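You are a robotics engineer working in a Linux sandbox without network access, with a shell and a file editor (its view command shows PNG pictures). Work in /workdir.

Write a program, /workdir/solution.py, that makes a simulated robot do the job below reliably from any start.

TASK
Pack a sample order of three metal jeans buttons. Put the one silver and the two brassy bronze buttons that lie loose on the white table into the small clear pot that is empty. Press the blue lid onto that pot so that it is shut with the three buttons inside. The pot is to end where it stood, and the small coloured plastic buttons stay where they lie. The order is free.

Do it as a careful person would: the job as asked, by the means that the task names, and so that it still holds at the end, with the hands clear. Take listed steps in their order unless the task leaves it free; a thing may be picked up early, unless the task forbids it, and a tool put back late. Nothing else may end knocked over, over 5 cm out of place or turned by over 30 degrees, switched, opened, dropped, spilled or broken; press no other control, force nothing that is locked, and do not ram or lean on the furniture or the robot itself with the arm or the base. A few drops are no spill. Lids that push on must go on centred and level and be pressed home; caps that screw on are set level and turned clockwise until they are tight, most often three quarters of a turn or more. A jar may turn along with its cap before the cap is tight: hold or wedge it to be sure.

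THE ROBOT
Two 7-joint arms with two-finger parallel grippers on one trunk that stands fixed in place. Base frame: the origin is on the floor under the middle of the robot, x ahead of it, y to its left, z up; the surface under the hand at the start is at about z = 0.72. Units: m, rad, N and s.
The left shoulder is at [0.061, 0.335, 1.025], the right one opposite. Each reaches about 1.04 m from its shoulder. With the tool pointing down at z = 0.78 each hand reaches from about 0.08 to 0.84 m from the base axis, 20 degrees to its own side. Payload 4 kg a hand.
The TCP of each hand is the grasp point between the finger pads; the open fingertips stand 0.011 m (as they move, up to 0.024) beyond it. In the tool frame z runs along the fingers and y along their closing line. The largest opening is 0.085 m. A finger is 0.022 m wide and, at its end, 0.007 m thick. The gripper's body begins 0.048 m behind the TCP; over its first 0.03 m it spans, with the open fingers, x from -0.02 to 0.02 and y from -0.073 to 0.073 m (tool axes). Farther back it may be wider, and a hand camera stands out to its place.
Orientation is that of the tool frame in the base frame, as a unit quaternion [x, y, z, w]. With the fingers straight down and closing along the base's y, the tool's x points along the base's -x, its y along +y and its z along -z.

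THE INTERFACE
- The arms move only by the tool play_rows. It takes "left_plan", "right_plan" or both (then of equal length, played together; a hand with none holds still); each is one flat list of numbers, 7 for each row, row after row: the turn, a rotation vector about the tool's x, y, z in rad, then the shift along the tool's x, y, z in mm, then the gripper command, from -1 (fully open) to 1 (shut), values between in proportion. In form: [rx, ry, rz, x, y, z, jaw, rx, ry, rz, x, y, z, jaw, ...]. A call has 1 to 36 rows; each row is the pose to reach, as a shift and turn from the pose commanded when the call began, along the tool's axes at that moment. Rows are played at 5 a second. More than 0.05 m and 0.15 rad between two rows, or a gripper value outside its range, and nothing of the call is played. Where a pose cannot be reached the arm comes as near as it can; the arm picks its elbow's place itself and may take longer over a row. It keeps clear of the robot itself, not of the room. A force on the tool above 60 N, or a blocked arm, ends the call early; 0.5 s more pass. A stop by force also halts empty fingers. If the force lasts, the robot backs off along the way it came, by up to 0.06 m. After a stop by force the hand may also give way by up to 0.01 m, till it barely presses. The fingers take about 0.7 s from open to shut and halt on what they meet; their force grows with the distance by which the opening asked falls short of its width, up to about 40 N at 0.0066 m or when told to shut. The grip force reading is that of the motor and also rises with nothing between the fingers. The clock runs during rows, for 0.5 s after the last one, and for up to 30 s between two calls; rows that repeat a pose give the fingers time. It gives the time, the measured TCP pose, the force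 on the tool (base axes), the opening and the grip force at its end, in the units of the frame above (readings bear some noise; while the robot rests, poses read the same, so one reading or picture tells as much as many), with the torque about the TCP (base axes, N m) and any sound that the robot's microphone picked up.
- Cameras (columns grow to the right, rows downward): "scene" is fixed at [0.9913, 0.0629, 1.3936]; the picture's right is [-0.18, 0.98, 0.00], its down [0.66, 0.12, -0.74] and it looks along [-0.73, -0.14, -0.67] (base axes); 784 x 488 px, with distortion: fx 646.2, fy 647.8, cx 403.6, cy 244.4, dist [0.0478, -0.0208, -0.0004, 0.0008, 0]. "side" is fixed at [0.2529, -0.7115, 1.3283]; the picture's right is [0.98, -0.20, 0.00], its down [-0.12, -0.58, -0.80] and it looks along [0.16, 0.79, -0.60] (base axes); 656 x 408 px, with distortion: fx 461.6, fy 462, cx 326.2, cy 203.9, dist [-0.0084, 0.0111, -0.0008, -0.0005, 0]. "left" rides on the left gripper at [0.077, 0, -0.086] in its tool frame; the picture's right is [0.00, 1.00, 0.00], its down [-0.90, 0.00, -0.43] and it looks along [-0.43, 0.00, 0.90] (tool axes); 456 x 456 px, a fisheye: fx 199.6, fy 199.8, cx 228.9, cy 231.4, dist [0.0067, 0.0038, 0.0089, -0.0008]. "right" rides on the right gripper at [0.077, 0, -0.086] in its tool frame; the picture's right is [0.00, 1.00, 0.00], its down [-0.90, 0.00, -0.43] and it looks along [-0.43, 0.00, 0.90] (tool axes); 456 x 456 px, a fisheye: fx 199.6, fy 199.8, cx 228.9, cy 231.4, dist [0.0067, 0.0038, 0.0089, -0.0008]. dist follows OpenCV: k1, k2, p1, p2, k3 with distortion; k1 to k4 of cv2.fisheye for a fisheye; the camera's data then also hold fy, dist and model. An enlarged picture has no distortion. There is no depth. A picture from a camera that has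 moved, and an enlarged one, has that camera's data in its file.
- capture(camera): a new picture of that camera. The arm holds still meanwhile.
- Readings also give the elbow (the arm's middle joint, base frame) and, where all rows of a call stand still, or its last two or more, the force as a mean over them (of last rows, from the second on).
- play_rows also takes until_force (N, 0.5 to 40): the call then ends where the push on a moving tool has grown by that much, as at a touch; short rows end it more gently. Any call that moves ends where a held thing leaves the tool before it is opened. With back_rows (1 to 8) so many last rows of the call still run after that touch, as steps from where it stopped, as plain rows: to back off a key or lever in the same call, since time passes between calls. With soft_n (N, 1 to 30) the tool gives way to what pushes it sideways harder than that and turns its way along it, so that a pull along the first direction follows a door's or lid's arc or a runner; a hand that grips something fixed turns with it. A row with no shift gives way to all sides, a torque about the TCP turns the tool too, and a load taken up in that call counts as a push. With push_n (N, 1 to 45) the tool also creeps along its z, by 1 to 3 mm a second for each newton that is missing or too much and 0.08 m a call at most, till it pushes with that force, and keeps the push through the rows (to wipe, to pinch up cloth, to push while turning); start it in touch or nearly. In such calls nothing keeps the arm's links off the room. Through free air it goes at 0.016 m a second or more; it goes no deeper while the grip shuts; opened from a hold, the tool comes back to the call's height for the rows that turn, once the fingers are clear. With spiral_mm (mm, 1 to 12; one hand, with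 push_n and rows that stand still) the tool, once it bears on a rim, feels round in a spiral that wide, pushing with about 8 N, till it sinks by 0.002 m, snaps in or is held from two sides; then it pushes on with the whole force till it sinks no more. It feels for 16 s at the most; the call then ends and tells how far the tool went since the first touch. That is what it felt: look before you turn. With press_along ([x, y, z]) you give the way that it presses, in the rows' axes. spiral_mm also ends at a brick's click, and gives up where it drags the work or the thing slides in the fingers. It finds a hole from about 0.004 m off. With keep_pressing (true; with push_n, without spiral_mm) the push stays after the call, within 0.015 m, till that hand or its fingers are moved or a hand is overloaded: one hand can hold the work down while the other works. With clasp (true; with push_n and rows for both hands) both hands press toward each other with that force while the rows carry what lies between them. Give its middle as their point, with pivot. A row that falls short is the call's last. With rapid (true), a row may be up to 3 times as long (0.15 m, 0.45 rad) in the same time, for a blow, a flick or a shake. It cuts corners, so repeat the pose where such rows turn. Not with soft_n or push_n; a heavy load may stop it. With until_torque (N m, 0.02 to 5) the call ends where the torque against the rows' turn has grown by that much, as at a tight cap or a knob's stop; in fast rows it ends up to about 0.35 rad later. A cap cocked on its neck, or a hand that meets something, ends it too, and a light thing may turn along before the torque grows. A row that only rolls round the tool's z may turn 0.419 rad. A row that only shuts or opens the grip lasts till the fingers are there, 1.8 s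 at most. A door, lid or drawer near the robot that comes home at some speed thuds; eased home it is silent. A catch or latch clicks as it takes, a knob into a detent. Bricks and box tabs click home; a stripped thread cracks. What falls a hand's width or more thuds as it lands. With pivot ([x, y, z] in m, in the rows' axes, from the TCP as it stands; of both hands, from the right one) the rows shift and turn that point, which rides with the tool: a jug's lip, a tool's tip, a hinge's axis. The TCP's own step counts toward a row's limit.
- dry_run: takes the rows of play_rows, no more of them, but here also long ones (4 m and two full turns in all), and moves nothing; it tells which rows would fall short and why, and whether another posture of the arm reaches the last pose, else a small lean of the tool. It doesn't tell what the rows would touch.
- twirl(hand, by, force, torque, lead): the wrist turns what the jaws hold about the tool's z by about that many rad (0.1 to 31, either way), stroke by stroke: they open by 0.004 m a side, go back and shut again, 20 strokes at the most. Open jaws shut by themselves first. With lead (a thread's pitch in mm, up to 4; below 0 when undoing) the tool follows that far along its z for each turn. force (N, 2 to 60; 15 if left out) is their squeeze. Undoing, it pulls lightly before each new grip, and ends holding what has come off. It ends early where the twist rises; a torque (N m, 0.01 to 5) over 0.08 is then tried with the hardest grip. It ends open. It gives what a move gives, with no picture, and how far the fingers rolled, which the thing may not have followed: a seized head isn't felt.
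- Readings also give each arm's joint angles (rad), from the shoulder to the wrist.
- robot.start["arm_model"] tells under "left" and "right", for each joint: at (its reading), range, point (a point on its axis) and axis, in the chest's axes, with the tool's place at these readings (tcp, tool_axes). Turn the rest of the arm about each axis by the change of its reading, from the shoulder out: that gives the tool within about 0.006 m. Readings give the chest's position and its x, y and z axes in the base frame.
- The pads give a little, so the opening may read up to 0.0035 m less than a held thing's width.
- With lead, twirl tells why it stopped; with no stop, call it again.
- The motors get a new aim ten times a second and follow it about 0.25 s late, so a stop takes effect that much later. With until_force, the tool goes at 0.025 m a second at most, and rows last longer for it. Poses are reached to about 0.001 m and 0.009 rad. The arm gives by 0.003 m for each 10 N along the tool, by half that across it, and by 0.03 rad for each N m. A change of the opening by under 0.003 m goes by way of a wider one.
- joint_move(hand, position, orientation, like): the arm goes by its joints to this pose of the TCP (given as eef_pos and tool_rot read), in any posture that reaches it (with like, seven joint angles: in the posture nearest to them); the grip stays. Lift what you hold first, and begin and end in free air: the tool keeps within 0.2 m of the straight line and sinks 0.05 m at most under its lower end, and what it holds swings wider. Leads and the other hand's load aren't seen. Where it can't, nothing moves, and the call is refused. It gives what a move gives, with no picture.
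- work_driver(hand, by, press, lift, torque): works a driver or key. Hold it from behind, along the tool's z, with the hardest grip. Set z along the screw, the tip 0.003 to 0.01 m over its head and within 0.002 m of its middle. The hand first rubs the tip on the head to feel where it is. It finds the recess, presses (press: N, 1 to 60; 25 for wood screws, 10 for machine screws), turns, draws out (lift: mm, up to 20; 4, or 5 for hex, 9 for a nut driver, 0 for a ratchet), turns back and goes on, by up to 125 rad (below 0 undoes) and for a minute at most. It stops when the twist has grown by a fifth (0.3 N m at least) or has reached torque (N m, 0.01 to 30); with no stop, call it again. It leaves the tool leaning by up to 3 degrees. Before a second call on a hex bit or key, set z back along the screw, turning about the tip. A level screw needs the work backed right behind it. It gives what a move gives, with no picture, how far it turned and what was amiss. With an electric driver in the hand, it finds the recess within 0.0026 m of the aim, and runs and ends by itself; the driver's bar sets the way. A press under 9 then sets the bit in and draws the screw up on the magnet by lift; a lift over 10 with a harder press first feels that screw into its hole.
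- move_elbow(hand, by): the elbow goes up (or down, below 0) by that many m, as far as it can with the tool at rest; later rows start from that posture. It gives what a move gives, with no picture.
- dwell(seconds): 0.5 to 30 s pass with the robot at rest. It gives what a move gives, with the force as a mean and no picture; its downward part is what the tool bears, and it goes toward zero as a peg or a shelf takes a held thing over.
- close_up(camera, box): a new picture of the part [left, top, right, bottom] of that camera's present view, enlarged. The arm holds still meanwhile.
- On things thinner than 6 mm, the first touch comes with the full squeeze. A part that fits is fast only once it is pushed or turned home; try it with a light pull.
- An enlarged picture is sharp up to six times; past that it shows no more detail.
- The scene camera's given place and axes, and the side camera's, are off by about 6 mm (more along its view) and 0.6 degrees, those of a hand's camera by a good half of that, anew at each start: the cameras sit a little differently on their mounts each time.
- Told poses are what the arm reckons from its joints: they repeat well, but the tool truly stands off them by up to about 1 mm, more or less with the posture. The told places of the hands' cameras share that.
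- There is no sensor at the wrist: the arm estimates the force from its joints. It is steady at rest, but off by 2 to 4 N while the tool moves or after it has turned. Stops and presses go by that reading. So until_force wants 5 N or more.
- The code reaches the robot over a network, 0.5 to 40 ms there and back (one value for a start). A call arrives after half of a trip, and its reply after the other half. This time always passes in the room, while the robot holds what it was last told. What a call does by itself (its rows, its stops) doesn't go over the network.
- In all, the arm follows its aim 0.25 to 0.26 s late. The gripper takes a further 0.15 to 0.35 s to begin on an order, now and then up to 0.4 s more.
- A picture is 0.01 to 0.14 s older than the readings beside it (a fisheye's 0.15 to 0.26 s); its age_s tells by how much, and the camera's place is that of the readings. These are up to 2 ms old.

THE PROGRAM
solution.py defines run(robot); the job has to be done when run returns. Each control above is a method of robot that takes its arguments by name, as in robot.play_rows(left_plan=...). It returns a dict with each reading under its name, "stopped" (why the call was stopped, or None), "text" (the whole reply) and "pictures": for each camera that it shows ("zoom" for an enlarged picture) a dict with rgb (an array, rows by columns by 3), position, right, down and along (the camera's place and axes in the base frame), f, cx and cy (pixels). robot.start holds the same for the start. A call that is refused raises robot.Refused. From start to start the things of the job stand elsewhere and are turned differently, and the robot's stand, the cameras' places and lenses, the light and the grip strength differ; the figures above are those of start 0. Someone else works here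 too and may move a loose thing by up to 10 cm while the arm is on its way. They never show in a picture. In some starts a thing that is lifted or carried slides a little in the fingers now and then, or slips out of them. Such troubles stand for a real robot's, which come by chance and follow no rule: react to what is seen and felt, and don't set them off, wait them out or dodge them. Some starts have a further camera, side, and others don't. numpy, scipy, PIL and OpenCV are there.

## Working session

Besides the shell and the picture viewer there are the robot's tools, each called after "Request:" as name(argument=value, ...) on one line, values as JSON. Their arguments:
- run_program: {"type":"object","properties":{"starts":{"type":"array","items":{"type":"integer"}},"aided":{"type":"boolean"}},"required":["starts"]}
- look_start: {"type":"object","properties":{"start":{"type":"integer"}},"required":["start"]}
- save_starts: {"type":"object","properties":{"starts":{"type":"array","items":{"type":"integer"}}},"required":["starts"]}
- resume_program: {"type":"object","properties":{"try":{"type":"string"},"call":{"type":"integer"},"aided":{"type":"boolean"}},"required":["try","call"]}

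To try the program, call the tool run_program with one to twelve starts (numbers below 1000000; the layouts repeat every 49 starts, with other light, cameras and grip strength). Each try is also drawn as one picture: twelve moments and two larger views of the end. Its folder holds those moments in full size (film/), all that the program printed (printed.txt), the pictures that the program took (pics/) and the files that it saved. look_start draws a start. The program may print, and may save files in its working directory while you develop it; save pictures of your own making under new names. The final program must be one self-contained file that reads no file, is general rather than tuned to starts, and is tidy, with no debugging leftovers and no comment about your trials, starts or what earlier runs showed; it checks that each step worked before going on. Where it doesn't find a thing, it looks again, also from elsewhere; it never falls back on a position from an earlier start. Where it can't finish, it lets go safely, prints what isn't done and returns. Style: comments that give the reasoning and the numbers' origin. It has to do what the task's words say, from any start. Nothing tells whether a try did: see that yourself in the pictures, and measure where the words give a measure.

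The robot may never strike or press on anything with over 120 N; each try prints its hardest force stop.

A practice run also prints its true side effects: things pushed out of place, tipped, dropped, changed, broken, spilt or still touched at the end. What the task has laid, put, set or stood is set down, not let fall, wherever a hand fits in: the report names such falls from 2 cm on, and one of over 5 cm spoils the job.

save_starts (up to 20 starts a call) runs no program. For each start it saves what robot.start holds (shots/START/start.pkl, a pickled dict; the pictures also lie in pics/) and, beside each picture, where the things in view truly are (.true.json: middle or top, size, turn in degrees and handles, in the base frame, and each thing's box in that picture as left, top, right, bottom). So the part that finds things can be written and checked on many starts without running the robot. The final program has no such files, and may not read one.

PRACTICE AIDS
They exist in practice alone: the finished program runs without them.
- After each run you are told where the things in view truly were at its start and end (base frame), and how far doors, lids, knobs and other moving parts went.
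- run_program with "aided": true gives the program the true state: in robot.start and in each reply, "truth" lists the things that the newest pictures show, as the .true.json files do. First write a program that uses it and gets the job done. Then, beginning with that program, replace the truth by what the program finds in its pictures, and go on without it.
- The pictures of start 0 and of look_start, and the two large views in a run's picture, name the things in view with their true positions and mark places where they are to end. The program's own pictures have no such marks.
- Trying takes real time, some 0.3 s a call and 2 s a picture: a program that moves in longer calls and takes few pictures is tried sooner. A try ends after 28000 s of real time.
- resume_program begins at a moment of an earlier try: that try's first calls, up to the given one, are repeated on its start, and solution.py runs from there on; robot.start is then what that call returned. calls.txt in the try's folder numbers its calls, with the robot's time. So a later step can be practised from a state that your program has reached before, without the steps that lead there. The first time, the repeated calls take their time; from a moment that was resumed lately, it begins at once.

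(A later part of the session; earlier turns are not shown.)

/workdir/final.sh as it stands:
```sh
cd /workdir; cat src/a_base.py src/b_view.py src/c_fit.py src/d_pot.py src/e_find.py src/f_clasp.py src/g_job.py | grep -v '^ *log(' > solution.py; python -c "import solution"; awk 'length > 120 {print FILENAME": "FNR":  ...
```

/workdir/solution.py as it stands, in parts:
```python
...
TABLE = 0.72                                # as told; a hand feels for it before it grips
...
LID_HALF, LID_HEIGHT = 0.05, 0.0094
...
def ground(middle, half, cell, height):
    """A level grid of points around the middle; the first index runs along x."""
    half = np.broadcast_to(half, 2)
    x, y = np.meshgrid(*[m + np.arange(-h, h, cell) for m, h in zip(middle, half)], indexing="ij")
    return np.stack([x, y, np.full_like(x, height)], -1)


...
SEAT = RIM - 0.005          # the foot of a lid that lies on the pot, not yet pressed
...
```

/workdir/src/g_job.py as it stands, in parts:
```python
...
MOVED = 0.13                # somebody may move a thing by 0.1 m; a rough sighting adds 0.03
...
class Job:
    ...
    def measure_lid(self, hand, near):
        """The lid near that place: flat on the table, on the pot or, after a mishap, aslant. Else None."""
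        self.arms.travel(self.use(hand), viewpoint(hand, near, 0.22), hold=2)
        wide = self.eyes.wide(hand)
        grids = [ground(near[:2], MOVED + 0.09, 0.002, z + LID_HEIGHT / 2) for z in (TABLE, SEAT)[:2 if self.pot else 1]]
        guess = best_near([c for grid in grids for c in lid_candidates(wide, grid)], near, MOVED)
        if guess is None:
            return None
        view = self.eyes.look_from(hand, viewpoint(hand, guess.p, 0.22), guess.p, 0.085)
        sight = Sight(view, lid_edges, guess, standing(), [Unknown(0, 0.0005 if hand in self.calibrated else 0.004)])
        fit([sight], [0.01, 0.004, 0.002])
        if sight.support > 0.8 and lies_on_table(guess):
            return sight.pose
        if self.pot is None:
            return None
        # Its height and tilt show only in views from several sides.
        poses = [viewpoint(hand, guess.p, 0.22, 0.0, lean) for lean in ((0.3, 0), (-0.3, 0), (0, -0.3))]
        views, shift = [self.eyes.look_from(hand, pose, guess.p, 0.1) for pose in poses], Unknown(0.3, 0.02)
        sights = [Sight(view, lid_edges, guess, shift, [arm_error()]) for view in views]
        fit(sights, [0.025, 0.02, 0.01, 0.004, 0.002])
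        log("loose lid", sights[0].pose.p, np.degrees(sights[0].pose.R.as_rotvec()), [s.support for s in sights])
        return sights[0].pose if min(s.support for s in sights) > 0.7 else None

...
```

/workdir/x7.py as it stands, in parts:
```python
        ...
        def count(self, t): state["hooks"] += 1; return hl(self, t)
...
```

```bash
cd /workdir && python - <<'EOF'
import re
p='src/g_job.py'; s=open(p).read()
old="""        grids = [ground(near[:2], MOVED + 0.09, 0.002, z + LID_HEIGHT / 2) for z in (TABLE, SEAT)[:2 if self.pot else 1]]
"""
new="""        heights = (TABLE, SEAT) if self.pot else (TABLE,)
        grids = [ground(near[:2], MOVED + 0.09, 0.002, z + LID_HEIGHT / 2) for z in heights]
"""
assert old in s; open(p,'w').write(s.replace(old,new))
EOF
cat > lint.py <<'EOF'
import ast, builtins, sys, re, symtable
src=open('solution.py').read(); tree=ast.parse(src)
import solution
g=set(vars(solution))|set(dir(builtins))
def walk(t):
    for s in t.get_symbols():
        if s.is_global() and s.is_referenced() and s.get_name() not in g: print("undefined", s.get_name(), t.get_name())
        if t.get_type()=='function' and s.is_local() and s.is_assigned() and not s.is_referenced() and not s.is_parameter() and s.get_name()!='_' and not any(s.get_name() in [x.get_name() for x in c.get_symbols()] for c in t.get_children()): print("unused local", s.get_name(), t.get_name())
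    for c in t.get_children(): walk(c)
walk(symtable.symtable(src,'s','exec'))
names=[n for n in vars(solution) if not n.startswith('__')]+[n.name for n in ast.walk(tree) if isinstance(n,ast.FunctionDef) and not n.name.startswith('__')]
for n in set(names):
    if len(re.findall(r'\b'+n+r'\b',src))<2: print("unused",n)
defs=[n.name for n in tree.body if isinstance(n,(ast.FunctionDef,ast.ClassDef))]
print("dups",[d for d in set(defs) if defs.count(d)>1])
attrs={n.attr for n in ast.walk(tree) if isinstance(n,ast.Attribute) and isinstance(n.value,(ast.Name,ast.Attribute)) and (getattr(n.value,'id',None) in('self','arms','clasp','job') or getattr(n.value,'attr',None) in ('arms','eyes','clasp'))}
have={n.name for n in ast.walk(tree) if isinstance(n,ast.FunctionDef)}|{n.attr for n in ast.walk(tree) if isinstance(n,ast.Attribute) and isinstance(n.ctx,ast.Store)}
print("attrs missing",attrs-have)
EOF
sed -i 's/python -m pyflakes solution.py/python lint.py/' final.sh; sh final.sh; wc solution.py; sh build.sh; head -30 t11.py t10.py t16.py t13.py
```

```text
undefined h top
undefined s top
unused local first play
unused local count move
unused local v outline
unused local view misses
unused local field flat_buttons
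unused local ring flat_buttons
unused local slip seen_at
unused local way carry
unused local grid survey
unused local grid search
unused local wide measure_lid
unused local shift measure_lid
unused local known find_button
unused local floor set_down_in_pot
unused local shift see_lid
unused local way plan_lid
unused local mounts hook_lid
unused local shift hook_lid
unused local pot hook_lid
unused local outward release_lid
unused local rise release_lid
unused run
dups []
attrs missing set()
 1466  9735 75224 solution.py
==> t11.py <==
import pickle,glob,sys,numpy as np
from PIL import Image
from solution import *
bad=[];n=0;good=[]
for f in sorted(glob.glob('runs/03[23]_start*/side.pkl')):
    last=None
    for k,d in enumerate(pickle.load(open(f,'rb'))):
        half={0.035:.012,0.05:.025,0.06:.045,0.08:.045}[d['radius']]
        T=[t for t in d['truth'] if abs(np.array(t['centre'])-d['centre'])[:2].max()<half-.003 and t['centre'][2]<.731]
        if not any(t['tilt']>20 for t in T) and k%5: continue
        v=View(d['pic'],d['fix']); B=buttons_in(v,d['centre'],half); n+=1
        ok=True
        for t in T:
            kind='bronze' if 'bronze' in t['name'] else 'silver'
            m=[b for b in B if apart(b.p,np.array(t['centre']))<.007]
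            if len(m)!=1 or m[0].kind!=kind: ok=False; print(f[5:17],k,d['radius'],'MISS',t['name'],t['centre'],t['tilt'],[(b.kind,b.tipped) for b in m])
        for b in B:
            if not any(apart(b.p,np.array(t['centre']))<.007 for t in d['truth']): ok=False; print(f[5:17],k,d['radius'],'FALSE',b)
        if not ok or any(t['tilt']>20 for t in T):
            im=np.nan_to_num(from_above(v,ground(d['centre'][:2],.04,.0004,TABLE+.002)))[::-1,::-1].astype(np.uint8)
            (good if ok else bad).append(im)
print(n,len(bad))
for name,L in (('v/a.png',bad),('v/b.png',good)):
    L=L[:32]
    if L:
        L+=[0*L[0]]*(-len(L)%8)
        Image.fromarray(np.vstack([np.hstack([x[:200,:200] for x in L[i:i+8]]) for i in range(0,len(L),8)])).save(name)

==> t10.py <==
import json,sys,numpy as np
from PIL import Image
import solution as S
from solution import *
def pic(f):
    d=json.load(open(f.replace('.png','.json')))
    d={k:(np.array(v) if isinstance(v,list) else v) for k,v in d.items()}
    d['rgb']=np.array(Image.open(f).convert('RGB')); return View(d)
if __name__=='__main__':
  for n in (115,137,160,181,225,250):
    view=pic(f'runs/031_start2/pics/{n}_zoom.png'); middle=np.array([.4877,-.0103,.765]); half=.045
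    cell=.0004
    grid = ground(middle[:2], half + 0.012, cell, TABLE + 0.002)
    tone, tint = relative(from_above(view, grid))
    dark = ndimage.binary_fill_holes(spots(tone, cell)[0])
    print(n,[(b.kind,b.tipped) for b in buttons_in(view,middle,half)])
    for cells in blobs(ndimage.binary_opening(dark, iterations=4)):
        centre, sides, degrees = cv2.minAreaRect(grid[tuple(cells.T)][:, :2].astype(np.float32))
        t=middle_tint(tint[tuple(cells.T)])
        print('   ',np.round(centre,3),np.round(sides,4),metal(t),np.round(t,2),np.nanstd(tone[tuple(cells.T)]).round(3),np.median(tone[tuple(cells.T)]).round(2))

==> t16.py <==
import glob,pickle,old_sol as O
from t10 import *
from summ import truth
n=[0,0,0];f=[0,0]
for s in range(30):
    d=pickle.load(open(f'shots/{s}/start.pkl','rb')); t=[t for t in truth(s) if t['name']=='pot lid'][0]
    g=ground(*WORKSPACE,.002,TABLE+LID_HEIGHT/2)
    for p in d['pictures'].values():
        n[2]+=1
        for k,M in enumerate((O,S)):
            c=M.lid_candidates(View(p),g); hit=[apart(x[1].p,np.array(t['centre']))<.03 for x in c]
            n[k]+=any(hit); f[k]+=len(hit)-sum(hit)
print('old,new,views',n,'false',f)
for fn in sorted(glob.glob('runs/034_start20/pics/3[0-3]*.png')):
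    if 'zoom' in fn: continue
    v=pic(fn); print(fn[-14:],[c[1].p[:2].round(3) for c in lid_candidates(v,g)],end=' ')
print()
R=[]
for fn in ['runs/034_start20/pics/207_zoom.png','runs/034_start20/pics/208_zoom.png','runs/034_start27/pics/197_zoom.png','runs/034_start21/pics/190_zoom.png']:
    R.append(cv2.applyColorMap(np.clip(blueness(pic(fn))*1.7,0,255).astype(np.uint8),cv2.COLORMAP_JET)[...,::-1])
R+= [np.array(Image.open(f'runs/034_start21/pics/{k}_zoom.png').convert('RGB')) for k in (256,257)]
R+= [np.array(Image.open(f'runs/034_start21/pics/{k}_zoom.png').convert('RGB'))[100:400,170:470] for k in (258,259)]
R=[cv2.resize(x,(400,400)) for x in R]
Image.fromarray(np.vstack([np.hstack(R[:4]),np.hstack(R[4:])])).save('v/a.png')
d=0
for fn in glob.glob('runs/031_start*/pics/*_zoom.png')[::4]:
    v=pic(fn); a,b=O.blueness(v),blueness(v); x=np.mean((abs(a-b)>20)); 
    if x>.001: print(fn[5:],round(x,4),end='; ')

==> t13.py <==
# all zoom pictures of full runs: what buttons_in reports at the picture's middle
import glob,sys
from t10 import *
ims=[]
for run in sys.argv[1:]:
  for f in sorted(glob.glob(run+'/pics/*_zoom.png')):
    v=pic(f); d=v.data; h,w=v.rgb.shape[:2]
    ray=np.array(d['along'])+d['right']*(w/2-d['cx'])/d['f']+d['down']*(h/2-d['cy'])/d['f']
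    c=d['position']+ray*(TABLE-d['position'][2])/ray[2]
    for b in buttons_in(v,c,.045):
        if b.tipped:
            print(f[5:],b.p[:2].round(3),b.kind)
            ims.append(np.nan_to_num(from_above(v,ground(b.p[:2],.04,.0004,TABLE+.002)))[::-1,::-1].astype(np.uint8)[:200,:200])
if ims:
    ims=ims[:40]; ims+=[0*ims[0]]*(-len(ims)%8)
    Image.fromarray(np.vstack([np.hstack(ims[i:i+8]) for i in range(0,len(ims),8)])).save('v/a.png')
```

```bash
cd /workdir && (timeout 550 python t11.py | tail -5) & (cd /workdir && timeout 550 python t16.py 2>&1 | head -3 | cut -c1-600); wait
```

```text
old,new,views [115, 115, 120] false [np.int64(1), np.int64(0)]
s/308_left.png [array([ 0.53, -0.36])] s/311_left.png [] /316_right.png [array([ 0.528, -0.358])] /319_right.png [array([ 0.538, -0.362])] /322_right.png [array([ 0.537, -0.351])] /324_scene.png [array([ 0.529, -0.356])] s/325_side.png [array([ 0.529, -0.364])] s/334_left.png [] s/337_left.png [] 
031_start9/pics/148_zoom.png 0.0623; 031_start9/pics/182_zoom.png 0.0018; 031_start9/pics/126_zoom.png 0.0633; 031_start9/pics/189_zoom.png 0.0165; 031_start9/pics/213_zoom.png 0.0653; 
101 0
```

Request:
run_program(starts=[4,7,8,10,14,16,18,19,22,23,25,28])

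```text
start 4: the program ran to its end; ended at 293 s after 196 calls; force stops 0; side effects: none; picture: runs/035_start4/film.png
truly, at the start (base frame, m): 20 mm jeans button middle [0.364, -0.279, 0.724], turned -54.0 degrees; stock pot middle [0.623, -0.033, 0.742], turned -150.0 degrees; 17 mm bronze jeans button middle [0.448, -0.245, 0.724], turned 25.0 degrees; 17 mm bronze jeans button middle [0.391, -0.014, 0.724], turned 105.0 degrees; pot lid middle [0.52, 0.2, 0.725], turned 90.0 degrees; marker cap middle [0.665, 0.11, 0.73], turned 80.0 degrees; packing slip middle [0.67, 0.195, 0.72], its own corners [[0.707, 0.143, 0.72], [0.707, 0.247, 0.72], [0.633, 0.247, 0.72], [0.633, 0.143, 0.72]], 100% lying open; marker pen middle [0.714, 0.103, 0.729], turned 80.0 degrees; 20 mm bronze jeans button middle [0.787, 0.036, 0.727], turned -98.0 degrees; 20 mm bronze jeans button middle [0.787, 0.014, 0.727], turned -150.0 degrees; sorting pot middle [0.805, 0.025, 0.742], turned 84.0 degrees; ink pad middle [0.8, 0.195, 0.728], turned 90.0 degrees; 20 mm bronze jeans button middle [0.805, 0.025, 0.727], turned 104.0 degrees; 20 mm bronze jeans button middle [0.823, 0.036, 0.727], turned 12.0 degrees; 13 mm shank button middle [0.7, -0.16, 0.723], turned 140.0 degrees; folded cloth middle [0.588, -0.488, 0.722], its own corners [[0.712, -0.606, 0.721], [0.712, -0.363, 0.721], [0.646, -0.362, 0.722], [0.637, -0.614, 0.721]], 61% lying open
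truly, at the end (base frame, m): 20 mm jeans button middle [0.643, -0.02, 0.727], turned -28.0 degrees; stock pot middle [0.624, -0.031, 0.742], turned -149.0 degrees; 17 mm bronze jeans button middle [0.605, -0.043, 0.727], turned 57.0 degrees; 17 mm bronze jeans button middle [0.624, -0.031, 0.727], turned 151.0 degrees; folded cloth middle [0.588, -0.488, 0.722], its own corners [[0.712, -0.606, 0.721], [0.712, -0.363, 0.721], [0.646, -0.362, 0.722], [0.637, -0.614, 0.721]], 61% lying open; big tub lid middle [0.305, -0.7, 0.725], turned 90.0 degrees
Done: the three buttons are in the pot and the lid has snapped shut.

start 7: the program ran to its end; ended at 306 s after 202 calls; force stops 0; side effects: none; picture: runs/035_start7/film.png
truly, at the start (base frame, m): 20 mm jeans button middle [0.224, -0.107, 0.724], turned -138.0 degrees; stock pot middle [0.564, -0.047, 0.742], turned 29.0 degrees; 17 mm bronze jeans button middle [0.366, 0.088, 0.724], turned -125.0 degrees; 17 mm bronze jeans button middle [0.263, 0.027, 0.724], turned 90.0 degrees; pot lid middle [0.52, 0.15, 0.725], turned 90.0 degrees; packing slip middle [0.67, 0.145, 0.72], its own corners [[0.707, 0.093, 0.72], [0.707, 0.197, 0.72], [0.633, 0.197, 0.72], [0.633, 0.093, 0.72]], 100% lying open; marker cap middle [0.665, 0.06, 0.73], turned 80.0 degrees; marker pen middle [0.714, 0.053, 0.729], turned 80.0 degrees; 13 mm shank button middle [0.7, -0.21, 0.723], turned 140.0 degrees; ink pad middle [0.8, 0.145, 0.728], turned 90.0 degrees
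truly, at the end (base frame, m): 20 mm jeans button middle [0.586, -0.033, 0.727], turned -89.0 degrees; stock pot middle [0.566, -0.045, 0.742], turned 28.0 degrees; 17 mm bronze jeans button middle [0.576, -0.063, 0.727], turned 177.0 degrees; 17 mm bronze jeans button middle [0.546, -0.056, 0.727], turned 118.0 degrees; folded cloth middle [0.588, -0.538, 0.722], its own corners [[0.712, -0.656, 0.721], [0.712, -0.413, 0.721], [0.646, -0.412, 0.722], [0.637, -0.664, 0.721]], 61% lying open; big tub lid middle [0.305, -0.75, 0.725], turned 90.0 degrees
Done: the three buttons are in the pot and the lid has snapped shut.

start 8: the program ran to its end; ended at 304 s after 202 calls; force stops 0; side effects: none; picture: runs/035_start8/film.png
truly, at the start (base frame, m): 20 mm jeans button middle [0.448, -0.203, 0.724], turned -139.0 degrees; stock pot middle [0.534, 0.052, 0.742], turned -34.0 degrees; 17 mm bronze jeans button middle [0.305, 0.105, 0.724], turned 40.0 degrees; 17 mm bronze jeans button middle [0.339, -0.101, 0.724], turned -74.0 degrees; pot lid middle [0.52, 0.25, 0.725], turned 90.0 degrees; marker cap middle [0.665, 0.16, 0.73], turned 80.0 degrees; packing slip middle [0.67, 0.245, 0.72], its own corners [[0.707, 0.193, 0.72], [0.707, 0.297, 0.72], [0.633, 0.297, 0.72], [0.633, 0.193, 0.72]], 100% lying open
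truly, at the end (base frame, m): stock pot middle [0.533, 0.052, 0.742], turned -35.0 degrees; 17 mm bronze jeans button middle [0.515, 0.066, 0.727], turned 7.0 degrees; 17 mm bronze jeans button middle [0.52, 0.034, 0.727], turned -6.0 degrees; big tub lid middle [0.305, -0.65, 0.725], turned 90.0 degrees; folded cloth middle [0.588, -0.438, 0.722], its own corners [[0.712, -0.556, 0.721], [0.712, -0.313, 0.721], [0.646, -0.312, 0.722], [0.637, -0.564, 0.721]], 61% lying open; packing slip middle [0.67, 0.245, 0.72], its own corners [[0.707, 0.193, 0.72], [0.707, 0.297, 0.72], [0.633, 0.297, 0.72], [0.633, 0.193, 0.72]], 100% lying open
truly, parts that move: digital scale tare button slides from 0 (shut) to 2 (open) mm: -0 at the start, -0 to -0 on the way, -0 at the end
Done: the three buttons are in the pot and the lid has snapped shut.

start 10: the program ran to its end; ended at 300 s after 199 calls; force stops 0; side effects: none; picture: runs/035_start10/film.png
truly, at the start (base frame, m): 20 mm jeans button middle [0.325, 0.067, 0.724], turned -75.0 degrees; stock pot middle [0.517, -0.022, 0.742], turned -36.0 degrees; 17 mm bronze jeans button middle [0.388, 0.015, 0.724], turned 58.0 degrees; 17 mm bronze jeans button middle [0.306, -0.233, 0.724], turned 153.0 degrees; pot lid middle [0.52, 0.25, 0.725], turned 90.0 degrees; marker cap middle [0.665, 0.16, 0.73], turned 80.0 degrees; packing slip middle [0.67, 0.245, 0.72], its own corners [[0.707, 0.193, 0.72], [0.707, 0.297, 0.72], [0.633, 0.297, 0.72], [0.633, 0.193, 0.72]], 100% lying open; 13 mm shank button middle [0.7, -0.11, 0.723], turned 140.0 degrees; folded cloth middle [0.588, -0.438, 0.722], its own corners [[0.712, -0.556, 0.721], [0.712, -0.313, 0.721], [0.646, -0.312, 0.722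], [0.637, -0.564, 0.721]], 61% lying open; marker pen middle [0.714, 0.153, 0.729], turned 80.0 degrees; 14 mm shank button middle [0.79, -0.254, 0.723], turned 172.0 degrees; 20 mm bronze jeans button middle [0.787, 0.086, 0.727], turned -98.0 degrees; ink pad middle [0.8, 0.245, 0.728], turned 90.0 degrees; 14 mm shank button middle [0.736, -0.456, 0.727], turned -129.0 degrees; 20 mm bronze jeans button middle [0.787, 0.064, 0.727], turned -150.0 degrees; sorting pot middle [0.805, 0.075, 0.742], turned 84.0 degrees
truly, at the end (base frame, m): 20 mm jeans button middle [0.5, -0.005, 0.727], turned -95.0 degrees; stock pot middle [0.519, -0.02, 0.742], turned -36.0 degrees; 17 mm bronze jeans button middle [0.505, -0.038, 0.727], turned 113.0 degrees; 17 mm bronze jeans button middle [0.532, -0.002, 0.727], turned -153.0 degrees; big tub lid middle [0.305, -0.65, 0.725], turned 90.0 degrees; folded cloth middle [0.588, -0.438, 0.722], its own corners [[0.712, -0.556, 0.721], [0.712, -0.313, 0.721], [0.646, -0.312, 0.722], [0.637, -0.564, 0.721]], 61% lying open; 14 mm shank button middle [0.725, -0.487, 0.73], turned -75.0 degrees; 14 mm shank button middle [0.727, -0.504, 0.737], turned 13.0 degrees; 17 mm jeans button middle [0.73, -0.469, 0.73], turned 29.0 degrees; packing slip middle [0.67, 0.245, 0.72], its own corners [[0.707, 0.193, 0.72], [0.707, 0.297, 0.72], [0.633, 0.297, 0.72], [0.633, 0.193, 0.72]], 100% lying open
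Done: the three buttons are in the pot and the lid has snapped shut.

start 14: the program ran to its end; ended at 292 s after 196 calls; force stops 0; side effects: none; picture: runs/035_start14/film.png
truly, at the start (base frame, m): 20 mm jeans button middle [0.327, -0.199, 0.724], turned 167.0 degrees; stock pot middle [0.691, -0.135, 0.742], turned -167.0 degrees; 17 mm bronze jeans button middle [0.427, 0.144, 0.724], turned 32.0 degrees; 17 mm bronze jeans button middle [0.42, -0.068, 0.724], turned 38.0 degrees; pot lid middle [0.57, 0.15, 0.725], turned 90.0 degrees; packing slip middle [0.72, 0.145, 0.72], its own corners [[0.757, 0.093, 0.72], [0.757, 0.197, 0.72], [0.683, 0.197, 0.72], [0.683, 0.093, 0.72]], 100% lying open; marker cap middle [0.715, 0.06, 0.73], turned 80.0 degrees; marker pen middle [0.764, 0.053, 0.729], turned 80.0 degrees
truly, at the end (base frame, m): 20 mm jeans button middle [0.715, -0.127, 0.727], turned -165.0 degrees; stock pot middle [0.692, -0.133, 0.742], turned -166.0 degrees; 17 mm bronze jeans button middle [0.67, -0.139, 0.727], turned 46.0 degrees; 17 mm bronze jeans button middle [0.698, -0.133, 0.727], turned -99.0 degrees; folded cloth middle [0.638, -0.538, 0.722], its own corners [[0.762, -0.656, 0.721], [0.762, -0.413, 0.721], [0.696, -0.412, 0.722], [0.687, -0.664, 0.721]], 61% lying open; big tub lid middle [0.355, -0.75, 0.725], turned 90.0 degrees
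truly, parts that move: digital scale tare button slides from 0 (shut) to 2 (open) mm: -0 at the start, -0 to -0 on the way, -0 at the end
Setback: stopped in row 5 (right hand): the held thing left the tool; the commanded pose is now the measured one
Done: the three buttons are in the pot and the lid has snapped shut.

start 16: the program ran to its end; ended at 330 s after 231 calls; force stops 0; side effects: none; picture: runs/035_start16/film.png
truly, at the start (base frame, m): 20 mm jeans button middle [0.325, -0.271, 0.724], turned -103.0 degrees; stock pot middle [0.5, -0.111, 0.742], turned -43.0 degrees; 17 mm bronze jeans button middle [0.236, -0.067, 0.724], turned -37.0 degrees; 17 mm bronze jeans button middle [0.278, -0.017, 0.724], turned 78.0 degrees; pot lid middle [0.52, 0.15, 0.725], turned 90.0 degrees; marker cap middle [0.665, 0.06, 0.73], turned 80.0 degrees; packing slip middle [0.67, 0.145, 0.72], its own corners [[0.707, 0.093, 0.72], [0.707, 0.197, 0.72], [0.633, 0.197, 0.72], [0.633, 0.093, 0.72]], 100% lying open; marker pen middle [0.714, 0.053, 0.729], turned 80.0 degrees; folded cloth middle [0.588, -0.538, 0.722], its own corners [[0.712, -0.656, 0.721], [0.712, -0.413, 0.721], [0.646, -0.412, 0.722], [0.637, -0.664, 0.721]], 61% lying open
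truly, at the end (base frame, m): 20 mm jeans button middle [0.499, -0.109, 0.727], turned -70.0 degrees; stock pot middle [0.5, -0.11, 0.742], turned -42.0 degrees; 17 mm bronze jeans button middle [0.485, -0.125, 0.727], turned -38.0 degrees; 17 mm bronze jeans button middle [0.516, -0.092, 0.727], turned 106.0 degrees; folded cloth middle [0.588, -0.538, 0.722], its own corners [[0.712, -0.656, 0.721], [0.712, -0.413, 0.721], [0.646, -0.412, 0.722], [0.637, -0.664, 0.721]], 61% lying open; big tub lid middle [0.305, -0.75, 0.725], turned 90.0 degrees; pot lid middle [0.5, -0.11, 0.764], turned 48.0 degrees
Setback: stopped in row 8 (right hand): the held thing left the tool; the commanded pose is now the measured one
Setback: stopped in row 7 (right hand): the held thing left the tool; the commanded pose is now the measured one
Done: the three buttons are in the pot and the lid has snapped shut.

start 18: the program ran to its end; ended at 295 s after 197 calls; force stops 0; side effects: none; picture: runs/035_start18/film.png
truly, at the start (base frame, m): 20 mm jeans button middle [0.361, -0.424, 0.724], turned 67.0 degrees; stock pot middle [0.61, -0.121, 0.742], turned 123.0 degrees; 17 mm bronze jeans button middle [0.438, -0.352, 0.724], turned -168.0 degrees; 17 mm bronze jeans button middle [0.397, -0.304, 0.724], turned -48.0 degrees; pot lid middle [0.52, 0.1, 0.725], turned 90.0 degrees; folded cloth middle [0.587, -0.588, 0.722], its own corners [[0.712, -0.706, 0.721], [0.712, -0.463, 0.721], [0.646, -0.462, 0.722], [0.636, -0.714, 0.721]], 61% lying open; 17 mm jeans button middle [0.73, -0.62, 0.73], turned 29.0 degrees; 14 mm shank button middle [0.736, -0.606, 0.727], turned -129.0 degrees; 14 mm shank button middle [0.735, -0.671, 0.741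], turned -64.0 degrees; marker cap middle [0.665, 0.01, 0.73], turned 80.0 degrees; 20 mm copper jeans button middle [0.742, -0.637, 0.733], turned -21.0 degrees; 17 mm jeans button middle [0.737, -0.678, 0.737], turned -100.0 degrees; 17 mm jeans button middle [0.729, -0.691, 0.737], turned 156.0 degrees; 17 mm jeans button middle [0.743, -0.691, 0.744], turned 177.0 degrees; 20 mm bronze jeans button middle [0.757, -0.615, 0.728], turned -31.0 degrees; 17 mm jeans button middle [0.757, -0.645, 0.737], turned -38.0 degrees
truly, at the end (base frame, m): 20 mm jeans button middle [0.608, -0.121, 0.727], turned 94.0 degrees; stock pot middle [0.611, -0.12, 0.742], turned 123.0 degrees; 17 mm bronze jeans button middle [0.592, -0.132, 0.727], turned -148.0 degrees; 17 mm bronze jeans button middle [0.628, -0.107, 0.727], turned -27.0 degrees; folded cloth middle [0.587, -0.588, 0.722], its own corners [[0.712, -0.706, 0.721], [0.712, -0.463, 0.721], [0.646, -0.462, 0.722], [0.636, -0.714, 0.721]], 61% lying open; big tub lid middle [0.305, -0.8, 0.725], turned 90.0 degrees
Done: the three buttons are in the pot and the lid has snapped shut.

start 19: the program ran to its end; ended at 289 s after 197 calls; force stops 0; side effects: none; picture: runs/035_start19/film.png
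truly, at the start (base frame, m): 20 mm jeans button middle [0.452, -0.365, 0.724], turned 132.0 degrees; stock pot middle [0.575, -0.157, 0.742], turned -121.0 degrees; 17 mm bronze jeans button middle [0.368, -0.163, 0.724], turned 79.0 degrees; 17 mm bronze jeans button middle [0.343, -0.276, 0.724], turned -35.0 degrees; pot lid middle [0.57, 0.1, 0.725], turned 90.0 degrees; folded cloth middle [0.637, -0.588, 0.722], its own corners [[0.762, -0.706, 0.721], [0.762, -0.463, 0.721], [0.696, -0.462, 0.722], [0.686, -0.714, 0.721]], 61% lying open; marker cap middle [0.715, 0.01, 0.73], turned 80.0 degrees; packing slip middle [0.72, 0.095, 0.72], its own corners [[0.757, 0.043, 0.72], [0.757, 0.147, 0.72], [0.683, 0.147, 0.72], [0.683, 0.043, 0.72]], 100% lying open; 17 mm jeans button middle [0.78, -0.62, 0.73], turned 29.0 degrees; 14 mm shank button middle [0.775, -0.637, 0.73], turned -76.0 degrees; 14 mm shank button middle [0.786, -0.606, 0.727], turned -129.0 degrees; 14 mm shank button middle [0.784, -0.636, 0.728], turned 173.0 degrees; 20 mm copper jeans button middle [0.792, -0.637, 0.733], turned -21.0 degrees; marker pen middle [0.764, 0.003, 0.729], turned 80.0 degrees; 17 mm jeans button middle [0.783, -0.646, 0.727], turned 111.0 degrees; 20 mm bronze jeans button middle [0.807, -0.615, 0.728], turned -31.0 degrees
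truly, at the end (base frame, m): 20 mm jeans button middle [0.563, -0.179, 0.727], turned 178.0 degrees; stock pot middle [0.574, -0.159, 0.742], turned -120.0 degrees; 17 mm bronze jeans button middle [0.574, -0.159, 0.727], turned 121.0 degrees; 17 mm bronze jeans button middle [0.585, -0.139, 0.727], turned 22.0 degrees; folded cloth middle [0.637, -0.588, 0.722], its own corners [[0.762, -0.706, 0.721], [0.762, -0.463, 0.721], [0.696, -0.462, 0.722], [0.686, -0.714, 0.721]], 61% lying open; pot lid middle [0.574, -0.159, 0.764], turned 60.0 degrees; big tub lid middle [0.355, -0.8, 0.725], turned 90.0 degrees
truly, parts that move: digital scale tare button slides from 0 (shut) to 2 (open) mm: -0 at the start, -0 to -0 on the way, -0 at the end
Done: the three buttons are in the pot and the lid has snapped shut.

start 22: the program ran to its end; ended at 293 s after 197 calls; force stops 0; side effects: none; picture: runs/035_start22/film.png
truly, at the start (base frame, m): 20 mm jeans button middle [0.26, -0.057, 0.724], turned -177.0 degrees; stock pot middle [0.565, -0.179, 0.742], turned 126.0 degrees; 17 mm bronze jeans button middle [0.42, 0.108, 0.724], turned 82.0 degrees; 17 mm bronze jeans button middle [0.397, -0.248, 0.724], turned -18.0 degrees; pot lid middle [0.52, 0.2, 0.725], turned 90.0 degrees; marker cap middle [0.665, 0.11, 0.73], turned 80.0 degrees; folded cloth middle [0.588, -0.488, 0.722], its own corners [[0.712, -0.606, 0.721], [0.712, -0.363, 0.721], [0.646, -0.362, 0.722], [0.637, -0.614, 0.721]], 61% lying open; marker pen middle [0.714, 0.103, 0.729], turned 80.0 degrees; packing slip middle [0.67, 0.195, 0.72], its own corners [[0.707, 0.143, 0.72], [0.707, 0.247, 0.72], [0.633, 0.247, 0.72], [0.633, 0.143, 0.72]], 100%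 lying open; 20 mm bronze jeans button middle [0.787, 0.036, 0.727], turned -98.0 degrees; 20 mm bronze jeans button middle [0.787, 0.014, 0.727], turned -150.0 degrees; sorting pot middle [0.805, 0.025, 0.742], turned 84.0 degrees; 20 mm copper jeans button middle [0.743, -0.537, 0.733], turned -21.0 degrees; 20 mm bronze jeans button middle [0.757, -0.514, 0.728], turned -31.0 degrees; 20 mm bronze jeans button middle [0.805, 0.025, 0.727], turned 104.0 degrees; big button tub middle [0.786, -0.53, 0.764], turned 89.0 degrees
truly, at the end (base frame, m): 20 mm jeans button middle [0.564, -0.177, 0.727], turned -147.0 degrees; stock pot middle [0.564, -0.178, 0.742], turned 126.0 degrees; 17 mm bronze jeans button middle [0.545, -0.191, 0.727], turned 115.0 degrees; 17 mm bronze jeans button middle [0.581, -0.164, 0.727], turned 19.0 degrees; folded cloth middle [0.588, -0.488, 0.722], its own corners [[0.712, -0.606, 0.721], [0.712, -0.363, 0.721], [0.646, -0.362, 0.722], [0.637, -0.614, 0.721]], 61% lying open; big tub lid middle [0.305, -0.7, 0.725], turned 90.0 degrees; pot lid middle [0.564, -0.178, 0.764], turned 126.0 degrees
Done: the three buttons are in the pot and the lid has snapped shut.

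start 23: the program ran to its end; ended at 286 s after 196 calls; force stops 0; side effects: none; picture: runs/035_start23/film.png
truly, at the start (base frame, m): 20 mm jeans button middle [0.32, -0.135, 0.724], turned 170.0 degrees; stock pot middle [0.562, -0.178, 0.742], turned 4.0 degrees; 17 mm bronze jeans button middle [0.4, 0.096, 0.724], turned 12.0 degrees; 17 mm bronze jeans button middle [0.428, -0.123, 0.724], turned -121.0 degrees; pot lid middle [0.62, 0.15, 0.725], turned 90.0 degrees
truly, at the end (base frame, m): 20 mm jeans button middle [0.562, -0.18, 0.727], turned -174.0 degrees; stock pot middle [0.561, -0.18, 0.742], turned 5.0 degrees; 17 mm bronze jeans button middle [0.539, -0.182, 0.727], turned 3.0 degrees; 17 mm bronze jeans button middle [0.583, -0.178, 0.727], turned -115.0 degrees; pot lid middle [0.561, -0.18, 0.764], turned 95.0 degrees; big tub lid middle [0.405, -0.75, 0.725], turned 90.0 degrees; folded cloth middle [0.688, -0.538, 0.722], its own corners [[0.812, -0.656, 0.721], [0.812, -0.413, 0.721], [0.746, -0.412, 0.722], [0.737, -0.664, 0.721]], 61% lying open
Done: the three buttons are in the pot and the lid has snapped shut.

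start 25: the program ran to its end; ended at 291 s after 197 calls; force stops 0; side effects: none; picture: runs/035_start25/film.png
truly, at the start (base frame, m): 20 mm jeans button middle [0.391, -0.244, 0.724], turned -96.0 degrees; stock pot middle [0.561, -0.093, 0.742], turned -41.0 degrees; 17 mm bronze jeans button middle [0.255, -0.095, 0.724], turned -45.0 degrees; 17 mm bronze jeans button middle [0.398, -0.283, 0.724], turned -96.0 degrees; pot lid middle [0.52, 0.1, 0.725], turned 90.0 degrees; marker cap middle [0.665, 0.01, 0.73], turned 80.0 degrees; packing slip middle [0.67, 0.095, 0.72], its own corners [[0.707, 0.043, 0.72], [0.707, 0.147, 0.72], [0.633, 0.147, 0.72], [0.633, 0.043, 0.72]], 100% lying open; marker pen middle [0.714, 0.003, 0.729], turned 80.0 degrees; folded cloth middle [0.587, -0.588, 0.722], its own corners [[0.712, -0.706, 0.721], [0.712, -0.463, 0.721], [0.646, -0.462, 0.722], [0.636, -0.714, 0.721]], 61% lying open; 20 mm bronze jeans button middle [0.787, -0.064, 0.727], turned -98.0 degrees; 13 mm shank button middle [0.7, -0.26, 0.723], turned 140.0 degrees
truly, at the end (base frame, m): 20 mm jeans button middle [0.547, -0.107, 0.727], turned -12.0 degrees; stock pot middle [0.561, -0.093, 0.742], turned -41.0 degrees; 17 mm bronze jeans button middle [0.574, -0.075, 0.727], turned -9.0 degrees; 17 mm bronze jeans button middle [0.561, -0.093, 0.727], turned -71.0 degrees; folded cloth middle [0.587, -0.588, 0.722], its own corners [[0.712, -0.706, 0.721], [0.712, -0.463, 0.721], [0.646, -0.462, 0.722], [0.636, -0.714, 0.721]], 61% lying open; big tub lid middle [0.305, -0.8, 0.725], turned 90.0 degrees
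truly, parts that move: digital scale tare button slides from 0 (shut) to 2 (open) mm: -0 at the start, -0 to -0 on the way, -0 at the end
Done: the three buttons are in the pot and the lid has snapped shut.

start 28: the program ran to its end; ended at 332 s after 228 calls; force stops 0; side effects: none; picture: runs/035_start28/film.png
truly, at the start (base frame, m): 20 mm jeans button middle [0.373, -0.145, 0.724], turned -102.0 degrees; stock pot middle [0.634, -0.183, 0.742], turned 107.0 degrees; 17 mm bronze jeans button middle [0.362, 0.037, 0.724], turned 94.0 degrees; 17 mm bronze jeans button middle [0.453, -0.268, 0.724], turned 66.0 degrees; pot lid middle [0.57, 0.15, 0.725], turned 90.0 degrees; marker cap middle [0.715, 0.06, 0.73], turned 80.0 degrees; packing slip middle [0.72, 0.145, 0.72], its own corners [[0.757, 0.093, 0.72], [0.757, 0.197, 0.72], [0.683, 0.197, 0.72], [0.683, 0.093, 0.72]], 100% lying open; marker pen middle [0.764, 0.053, 0.729], turned 80.0 degrees; 13 mm shank button middle [0.75, -0.21, 0.723], turned 140.0 degrees; folded cloth middle [0.638, -0.538, 0.722], its own corners [[0.762, -0.656, 0.721], [0.762, -0.413, 0.721], [0.696, -0.412, 0.722], [0.687, -0.664, 0.721]], 61% lying open
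truly, at the end (base frame, m): 20 mm jeans button middle [0.658, -0.174, 0.727], turned -104.0 degrees; stock pot middle [0.635, -0.181, 0.742], turned 108.0 degrees; 17 mm bronze jeans button middle [0.614, -0.188, 0.727], turned 140.0 degrees; 17 mm bronze jeans button middle [0.635, -0.181, 0.727], turned 79.0 degrees; folded cloth middle [0.638, -0.538, 0.722], its own corners [[0.762, -0.656, 0.721], [0.762, -0.413, 0.721], [0.696, -0.412, 0.722], [0.687, -0.664, 0.721]], 61% lying open; big tub lid middle [0.355, -0.75, 0.725], turned 90.0 degrees; pot lid middle [0.635, -0.181, 0.764], turned 107.0 degrees
Setback: stopped in row 14 (right hand): the held thing left the tool; the commanded pose is now the measured one
Setback: stopped in row 10 (right hand): the held thing left the tool; the commanded pose is now the measured one
Done: the three buttons are in the pot and the lid has snapped shut.
```

```bash
cd /workdir; cat runs/035_start8/log.txt | cut -c1-200; ls runs/035_start8 runs/035_start8/film; ls runs/035_start8/pics | tail -32 | tr '\n' ' '; for s in 4 7 10 14 16 18 19 22 23 25 28; do echo "== $s"; grep -E "hooked|press|after|SETBACK|Trace|packed|calibrate|room|slid" runs/035_start$s/log.txt | cut -c1-130 | tr '\n' '|'; echo; done
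```

```text
calibrate left 1.0 [0.5205 0.2502 0.72  ]
calibrate right 1.0 [0.5208 0.2506 0.72  ]
survey [[5.3, ([ 0.452, -0.201])], [5.1, ([0.308, 0.104])], [5.1, ([ 0.341, -0.099])], [1.0, ([ 0.424, -0.382])], [0.8, ([0.675, 0.207])], [0.6, ([0.651, 0.161])]]
pot left [0.5346 0.0515] -33.9 0.9817
button right [ 0.4523 -0.2012] [[([ 0.4493, -0.2022]), 'silver', False]]
lifted 0.0006 0.0065
pot right [0.5353 0.0535] -34.7 1.0
down [-0.0002 -0.0001  0.0001] 0.0065
pot right [0.5354 0.0528] -34.3 0.9146
packed [['silver', False]]
button left [0.3075 0.104 ] [[([0.3057, 0.1042]), 'bronze', False]]
lifted 0.0005 0.0065
pot left [0.5347 0.0519] -33.6 0.9878
down [0.     0.0002 0.0008] 0.0065
pot left [0.5345 0.0515] -33.9 0.9085
packed [['silver', False], ['bronze', False]]
button right [ 0.3413 -0.0989] [[([ 0.3407, -0.1003]), 'bronze', False]]
lifted 0.0004 0.0061
pot right [0.5353 0.0534] -34.7 0.9939
down [-0.0004 -0.0004  0.    ] 0.0061
pot right [0.5354 0.0527] -34.4 0.939
packed [['silver', False], ['bronze', False], ['bronze', False]]
room [0.5206 0.2501 0.72  ] 0.2885 0.0073
lid [0.3 0.2 0.6] [ 0.   0.2 -0.1] [0.82 0.82]
lid [ 0.9 -0.1  0. ] [0.7 0.1 0. ] [0.7 0.7]
lid [-0.5 -0.1  0.7] [ 0.   0.1 -0.5] [0.93 1.   0.69 0.71]
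lid [ 0.   0.1 -0.4] [-0.2 -0.2  0.6] [0.93 1.   0.43 0.44 0.7  0.7 ]
lid [-0.1  0.1 -0.2] [-0.1  1.1  0. ] [0.7 0.7]
hooked True [0.5352 0.043  0.7616]
loose lid [0.534  0.0516 0.7602] [  0.118   -0.0862 -33.9343] [1.0, 1.0, 1.0]
press [ 0.0009 -0.0011 -0.001 ] ['snap']
after -0.0008
runs/035_start8:
calls.txt
film
film.png
log.txt
pics
printed.txt
solution.py

runs/035_start8/film:
00_0s.png
01_23s.png
02_45s.png
03_66s.png
04_86s.png
05_107s.png
06_129s.png
07_158s.png
08_189s.png
09_222s.png
10_261s.png
11_304s.png
183_zoom.json 183_zoom.png 186_zoom.json 186_zoom.png 187_zoom.json 187_zoom.png 188_zoom.json 188_zoom.png 189_zoom.json 189_zoom.png 193_zoom.json 193_zoom.png 194_zoom.json 194_zoom.png 195_zoom.json 195_zoom.png 196_zoom.json 196_zoom.png 200_zoom.json 200_zoom.png 201_zoom.json 201_zoom.png 210_left.json 210_left.png 213_zoom.json 213_zoom.png 216_zoom.json 216_zoom.png 219_zoom.json 219_zoom.png 222_zoom.json 222_zoom.png == 4
calibrate left 0.9946 [0.5195 0.2002 0.72  ]|calibrate right 1.0 [0.5198 0.2004 0.72  ]|packed [['silver', False]]|packed [['silver', False], ['bronze', False]]|packed [['bronze', False], ['silver', False], ['bronze', False]]|room [0.5195 0.2    0.72  ] 0.1748 0.0698|hooked True [ 0.6311 -0.037   0.7616]|press [ 0.0032  0.0019 -0.001 ] ['snap']|after -0.001|
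== 7
calibrate left 0.9783 [0.5201 0.1505 0.72  ]|calibrate right 1.0 [0.5196 0.1499 0.72  ]|packed [['silver', False]]|packed [['bronze', False], ['silver', False]]|packed [['bronze', False], ['silver', False], ['bronze', False]]|room [0.5198 0.1503 0.72  ] 0.152 0.0157|hooked True [ 0.5733 -0.0498  0.7615]|press [ 0.0014  0.0017 -0.0012] ['snap']|after -0.0012|
== 10
calibrate left 1.0 [0.52   0.2507 0.72  ]|calibrate right 1.0 [0.5204 0.2512 0.72  ]|packed [['bronze', False]]|packed [['bronze', False], ['silver', False]]|packed [['bronze', False], ['bronze', False], ['silver', False]]|room [0.5197 0.2503 0.72  ] 0.32 0.0551|hooked True [ 0.5185 -0.0294  0.7615]|press [ 0.0016  0.0015 -0.0011] ['snap']|after -0.0012|
== 14
calibrate left 0.9891 [0.5699 0.1497 0.72  ]|calibrate right 1.0 [0.5709 0.1507 0.72  ]|packed [['silver', False]]|packed [['bronze', False], ['silver', False]]|SETBACK stopped in row 5 (right hand): the held thing left the tool; the commanded pose is now the measured one|packed [['bronze', False], ['bronze', False], ['silver', False]]|room [0.5697 0.1494 0.72  ] 0.1364 0.1157|hooked True [ 0.6986 -0.1406  0.7615]|press [ 0.0032  0.0007 -0.001 ] ['snap']|after -0.001|
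== 16
calibrate left 0.9946 [0.5201 0.1506 0.72  ]|calibrate right 1.0 [0.5192 0.1511 0.72  ]|SETBACK stopped in row 8 (right hand): the held thing left the tool; the commanded pose is now the measured one|packed []|SETBACK stopped in row 7 (right hand): the held thing left the tool; the commanded pose is now the measured one|packed []|packed [['bronze', False]]|packed [['bronze', False], ['bronze', False]]|packed [['silver', False], ['bronze', False], ['bronze', False]]|room [0.5208 0.1496 0.72  ] 0.3206 0.043|hooked True [ 0.4995 -0.1185  0.7614]|press [ 0.0008  0.0005 -0.0013] ['snap']|after -0.001|
== 18
calibrate left 1.0 [0.5205 0.1002 0.72  ]|calibrate right 0.962 [0.5203 0.1003 0.72  ]|packed [['bronze', False]]|packed [['bronze', False], ['bronze', False]]|packed [['silver', False], ['bronze', False], ['bronze', False]]|room [0.5205 0.0999 0.72  ] 0.3497 0.0524|hooked True [ 0.6189 -0.124   0.7617]|press [ 0.0023  0.001  -0.0008] ['snap']|after -0.0007|
== 19
calibrate left 1.0 [0.5701 0.1006 0.72  ]|calibrate right 0.9837 [0.57   0.1002 0.72  ]|packed [['bronze', False]]|packed [['bronze', False], ['silver', False]]|packed [['bronze', False], ['bronze', False], ['silver', False]]|room [0.5702 0.1004 0.72  ] 0.3991 0.0423|hooked True [ 0.5759 -0.1655  0.7605]|press [ 0.0026  0.0009 -0.0011] ['snap']|after -0.001|
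== 22
calibrate left 1.0 [0.5196 0.2005 0.72  ]|calibrate right 1.0 [0.5192 0.2004 0.72  ]|packed [['bronze', False]]|packed [['bronze', False], ['bronze', False]]|packed [['silver', False], ['bronze', False], ['bronze', False]]|room [0.5193 0.2003 0.72  ] 0.2236 0.1685|hooked True [ 0.5732 -0.1814  0.7616]|press [ 0.0011  0.0003 -0.0009] ['snap']|after -0.0009|
== 23
calibrate left 1.0 [0.619  0.1495 0.72  ]|calibrate right 1.0 [0.6219 0.1497 0.72  ]|packed [['bronze', False]]|packed [['bronze', False], ['bronze', False]]|packed [['silver', False], ['bronze', False], ['bronze', False]]|room [0.6187 0.1493 0.72  ] -0.0502 0.1213|hooked True [ 0.5681 -0.1858  0.7615]|press [ 0.0011  0.0006 -0.0005] ['snap']|after -0.0004|
== 25
calibrate left 1.0 [0.5197 0.1    0.72  ]|calibrate right 0.9837 [0.5205 0.1004 0.72  ]|packed [['bronze', False]]|packed [['silver', False], ['bronze', False]]|packed [['bronze', False], ['silver', False], ['bronze', False]]|room [0.5196 0.0995 0.72  ] 0.3304 0.0163|hooked True [ 0.5609 -0.101   0.7612]|press [ 0.001   0.0006 -0.0011] ['snap']|after -0.0007|
== 28
calibrate left 1.0 [0.5694 0.1509 0.72  ]|calibrate right 1.0 [0.57   0.1511 0.72  ]|SETBACK stopped in row 14 (right hand): the held thing left the tool; the commanded pose is now the measured one|packed []|SETBACK stopped in row 10 (right hand): the held thing left the tool; the commanded pose is now the measured one|packed []|packed [['silver', False]]|packed [['bronze', False], ['silver', False]]|packed [['bronze', False], ['bronze', False], ['silver', False]]|room [0.5695 0.1509 0.72  ] 0.1829 0.138|hooked True [ 0.6414 -0.1876  0.7616]|press [ 0.0019  0.0002 -0.0012] ['snap']|after -0.001|
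```

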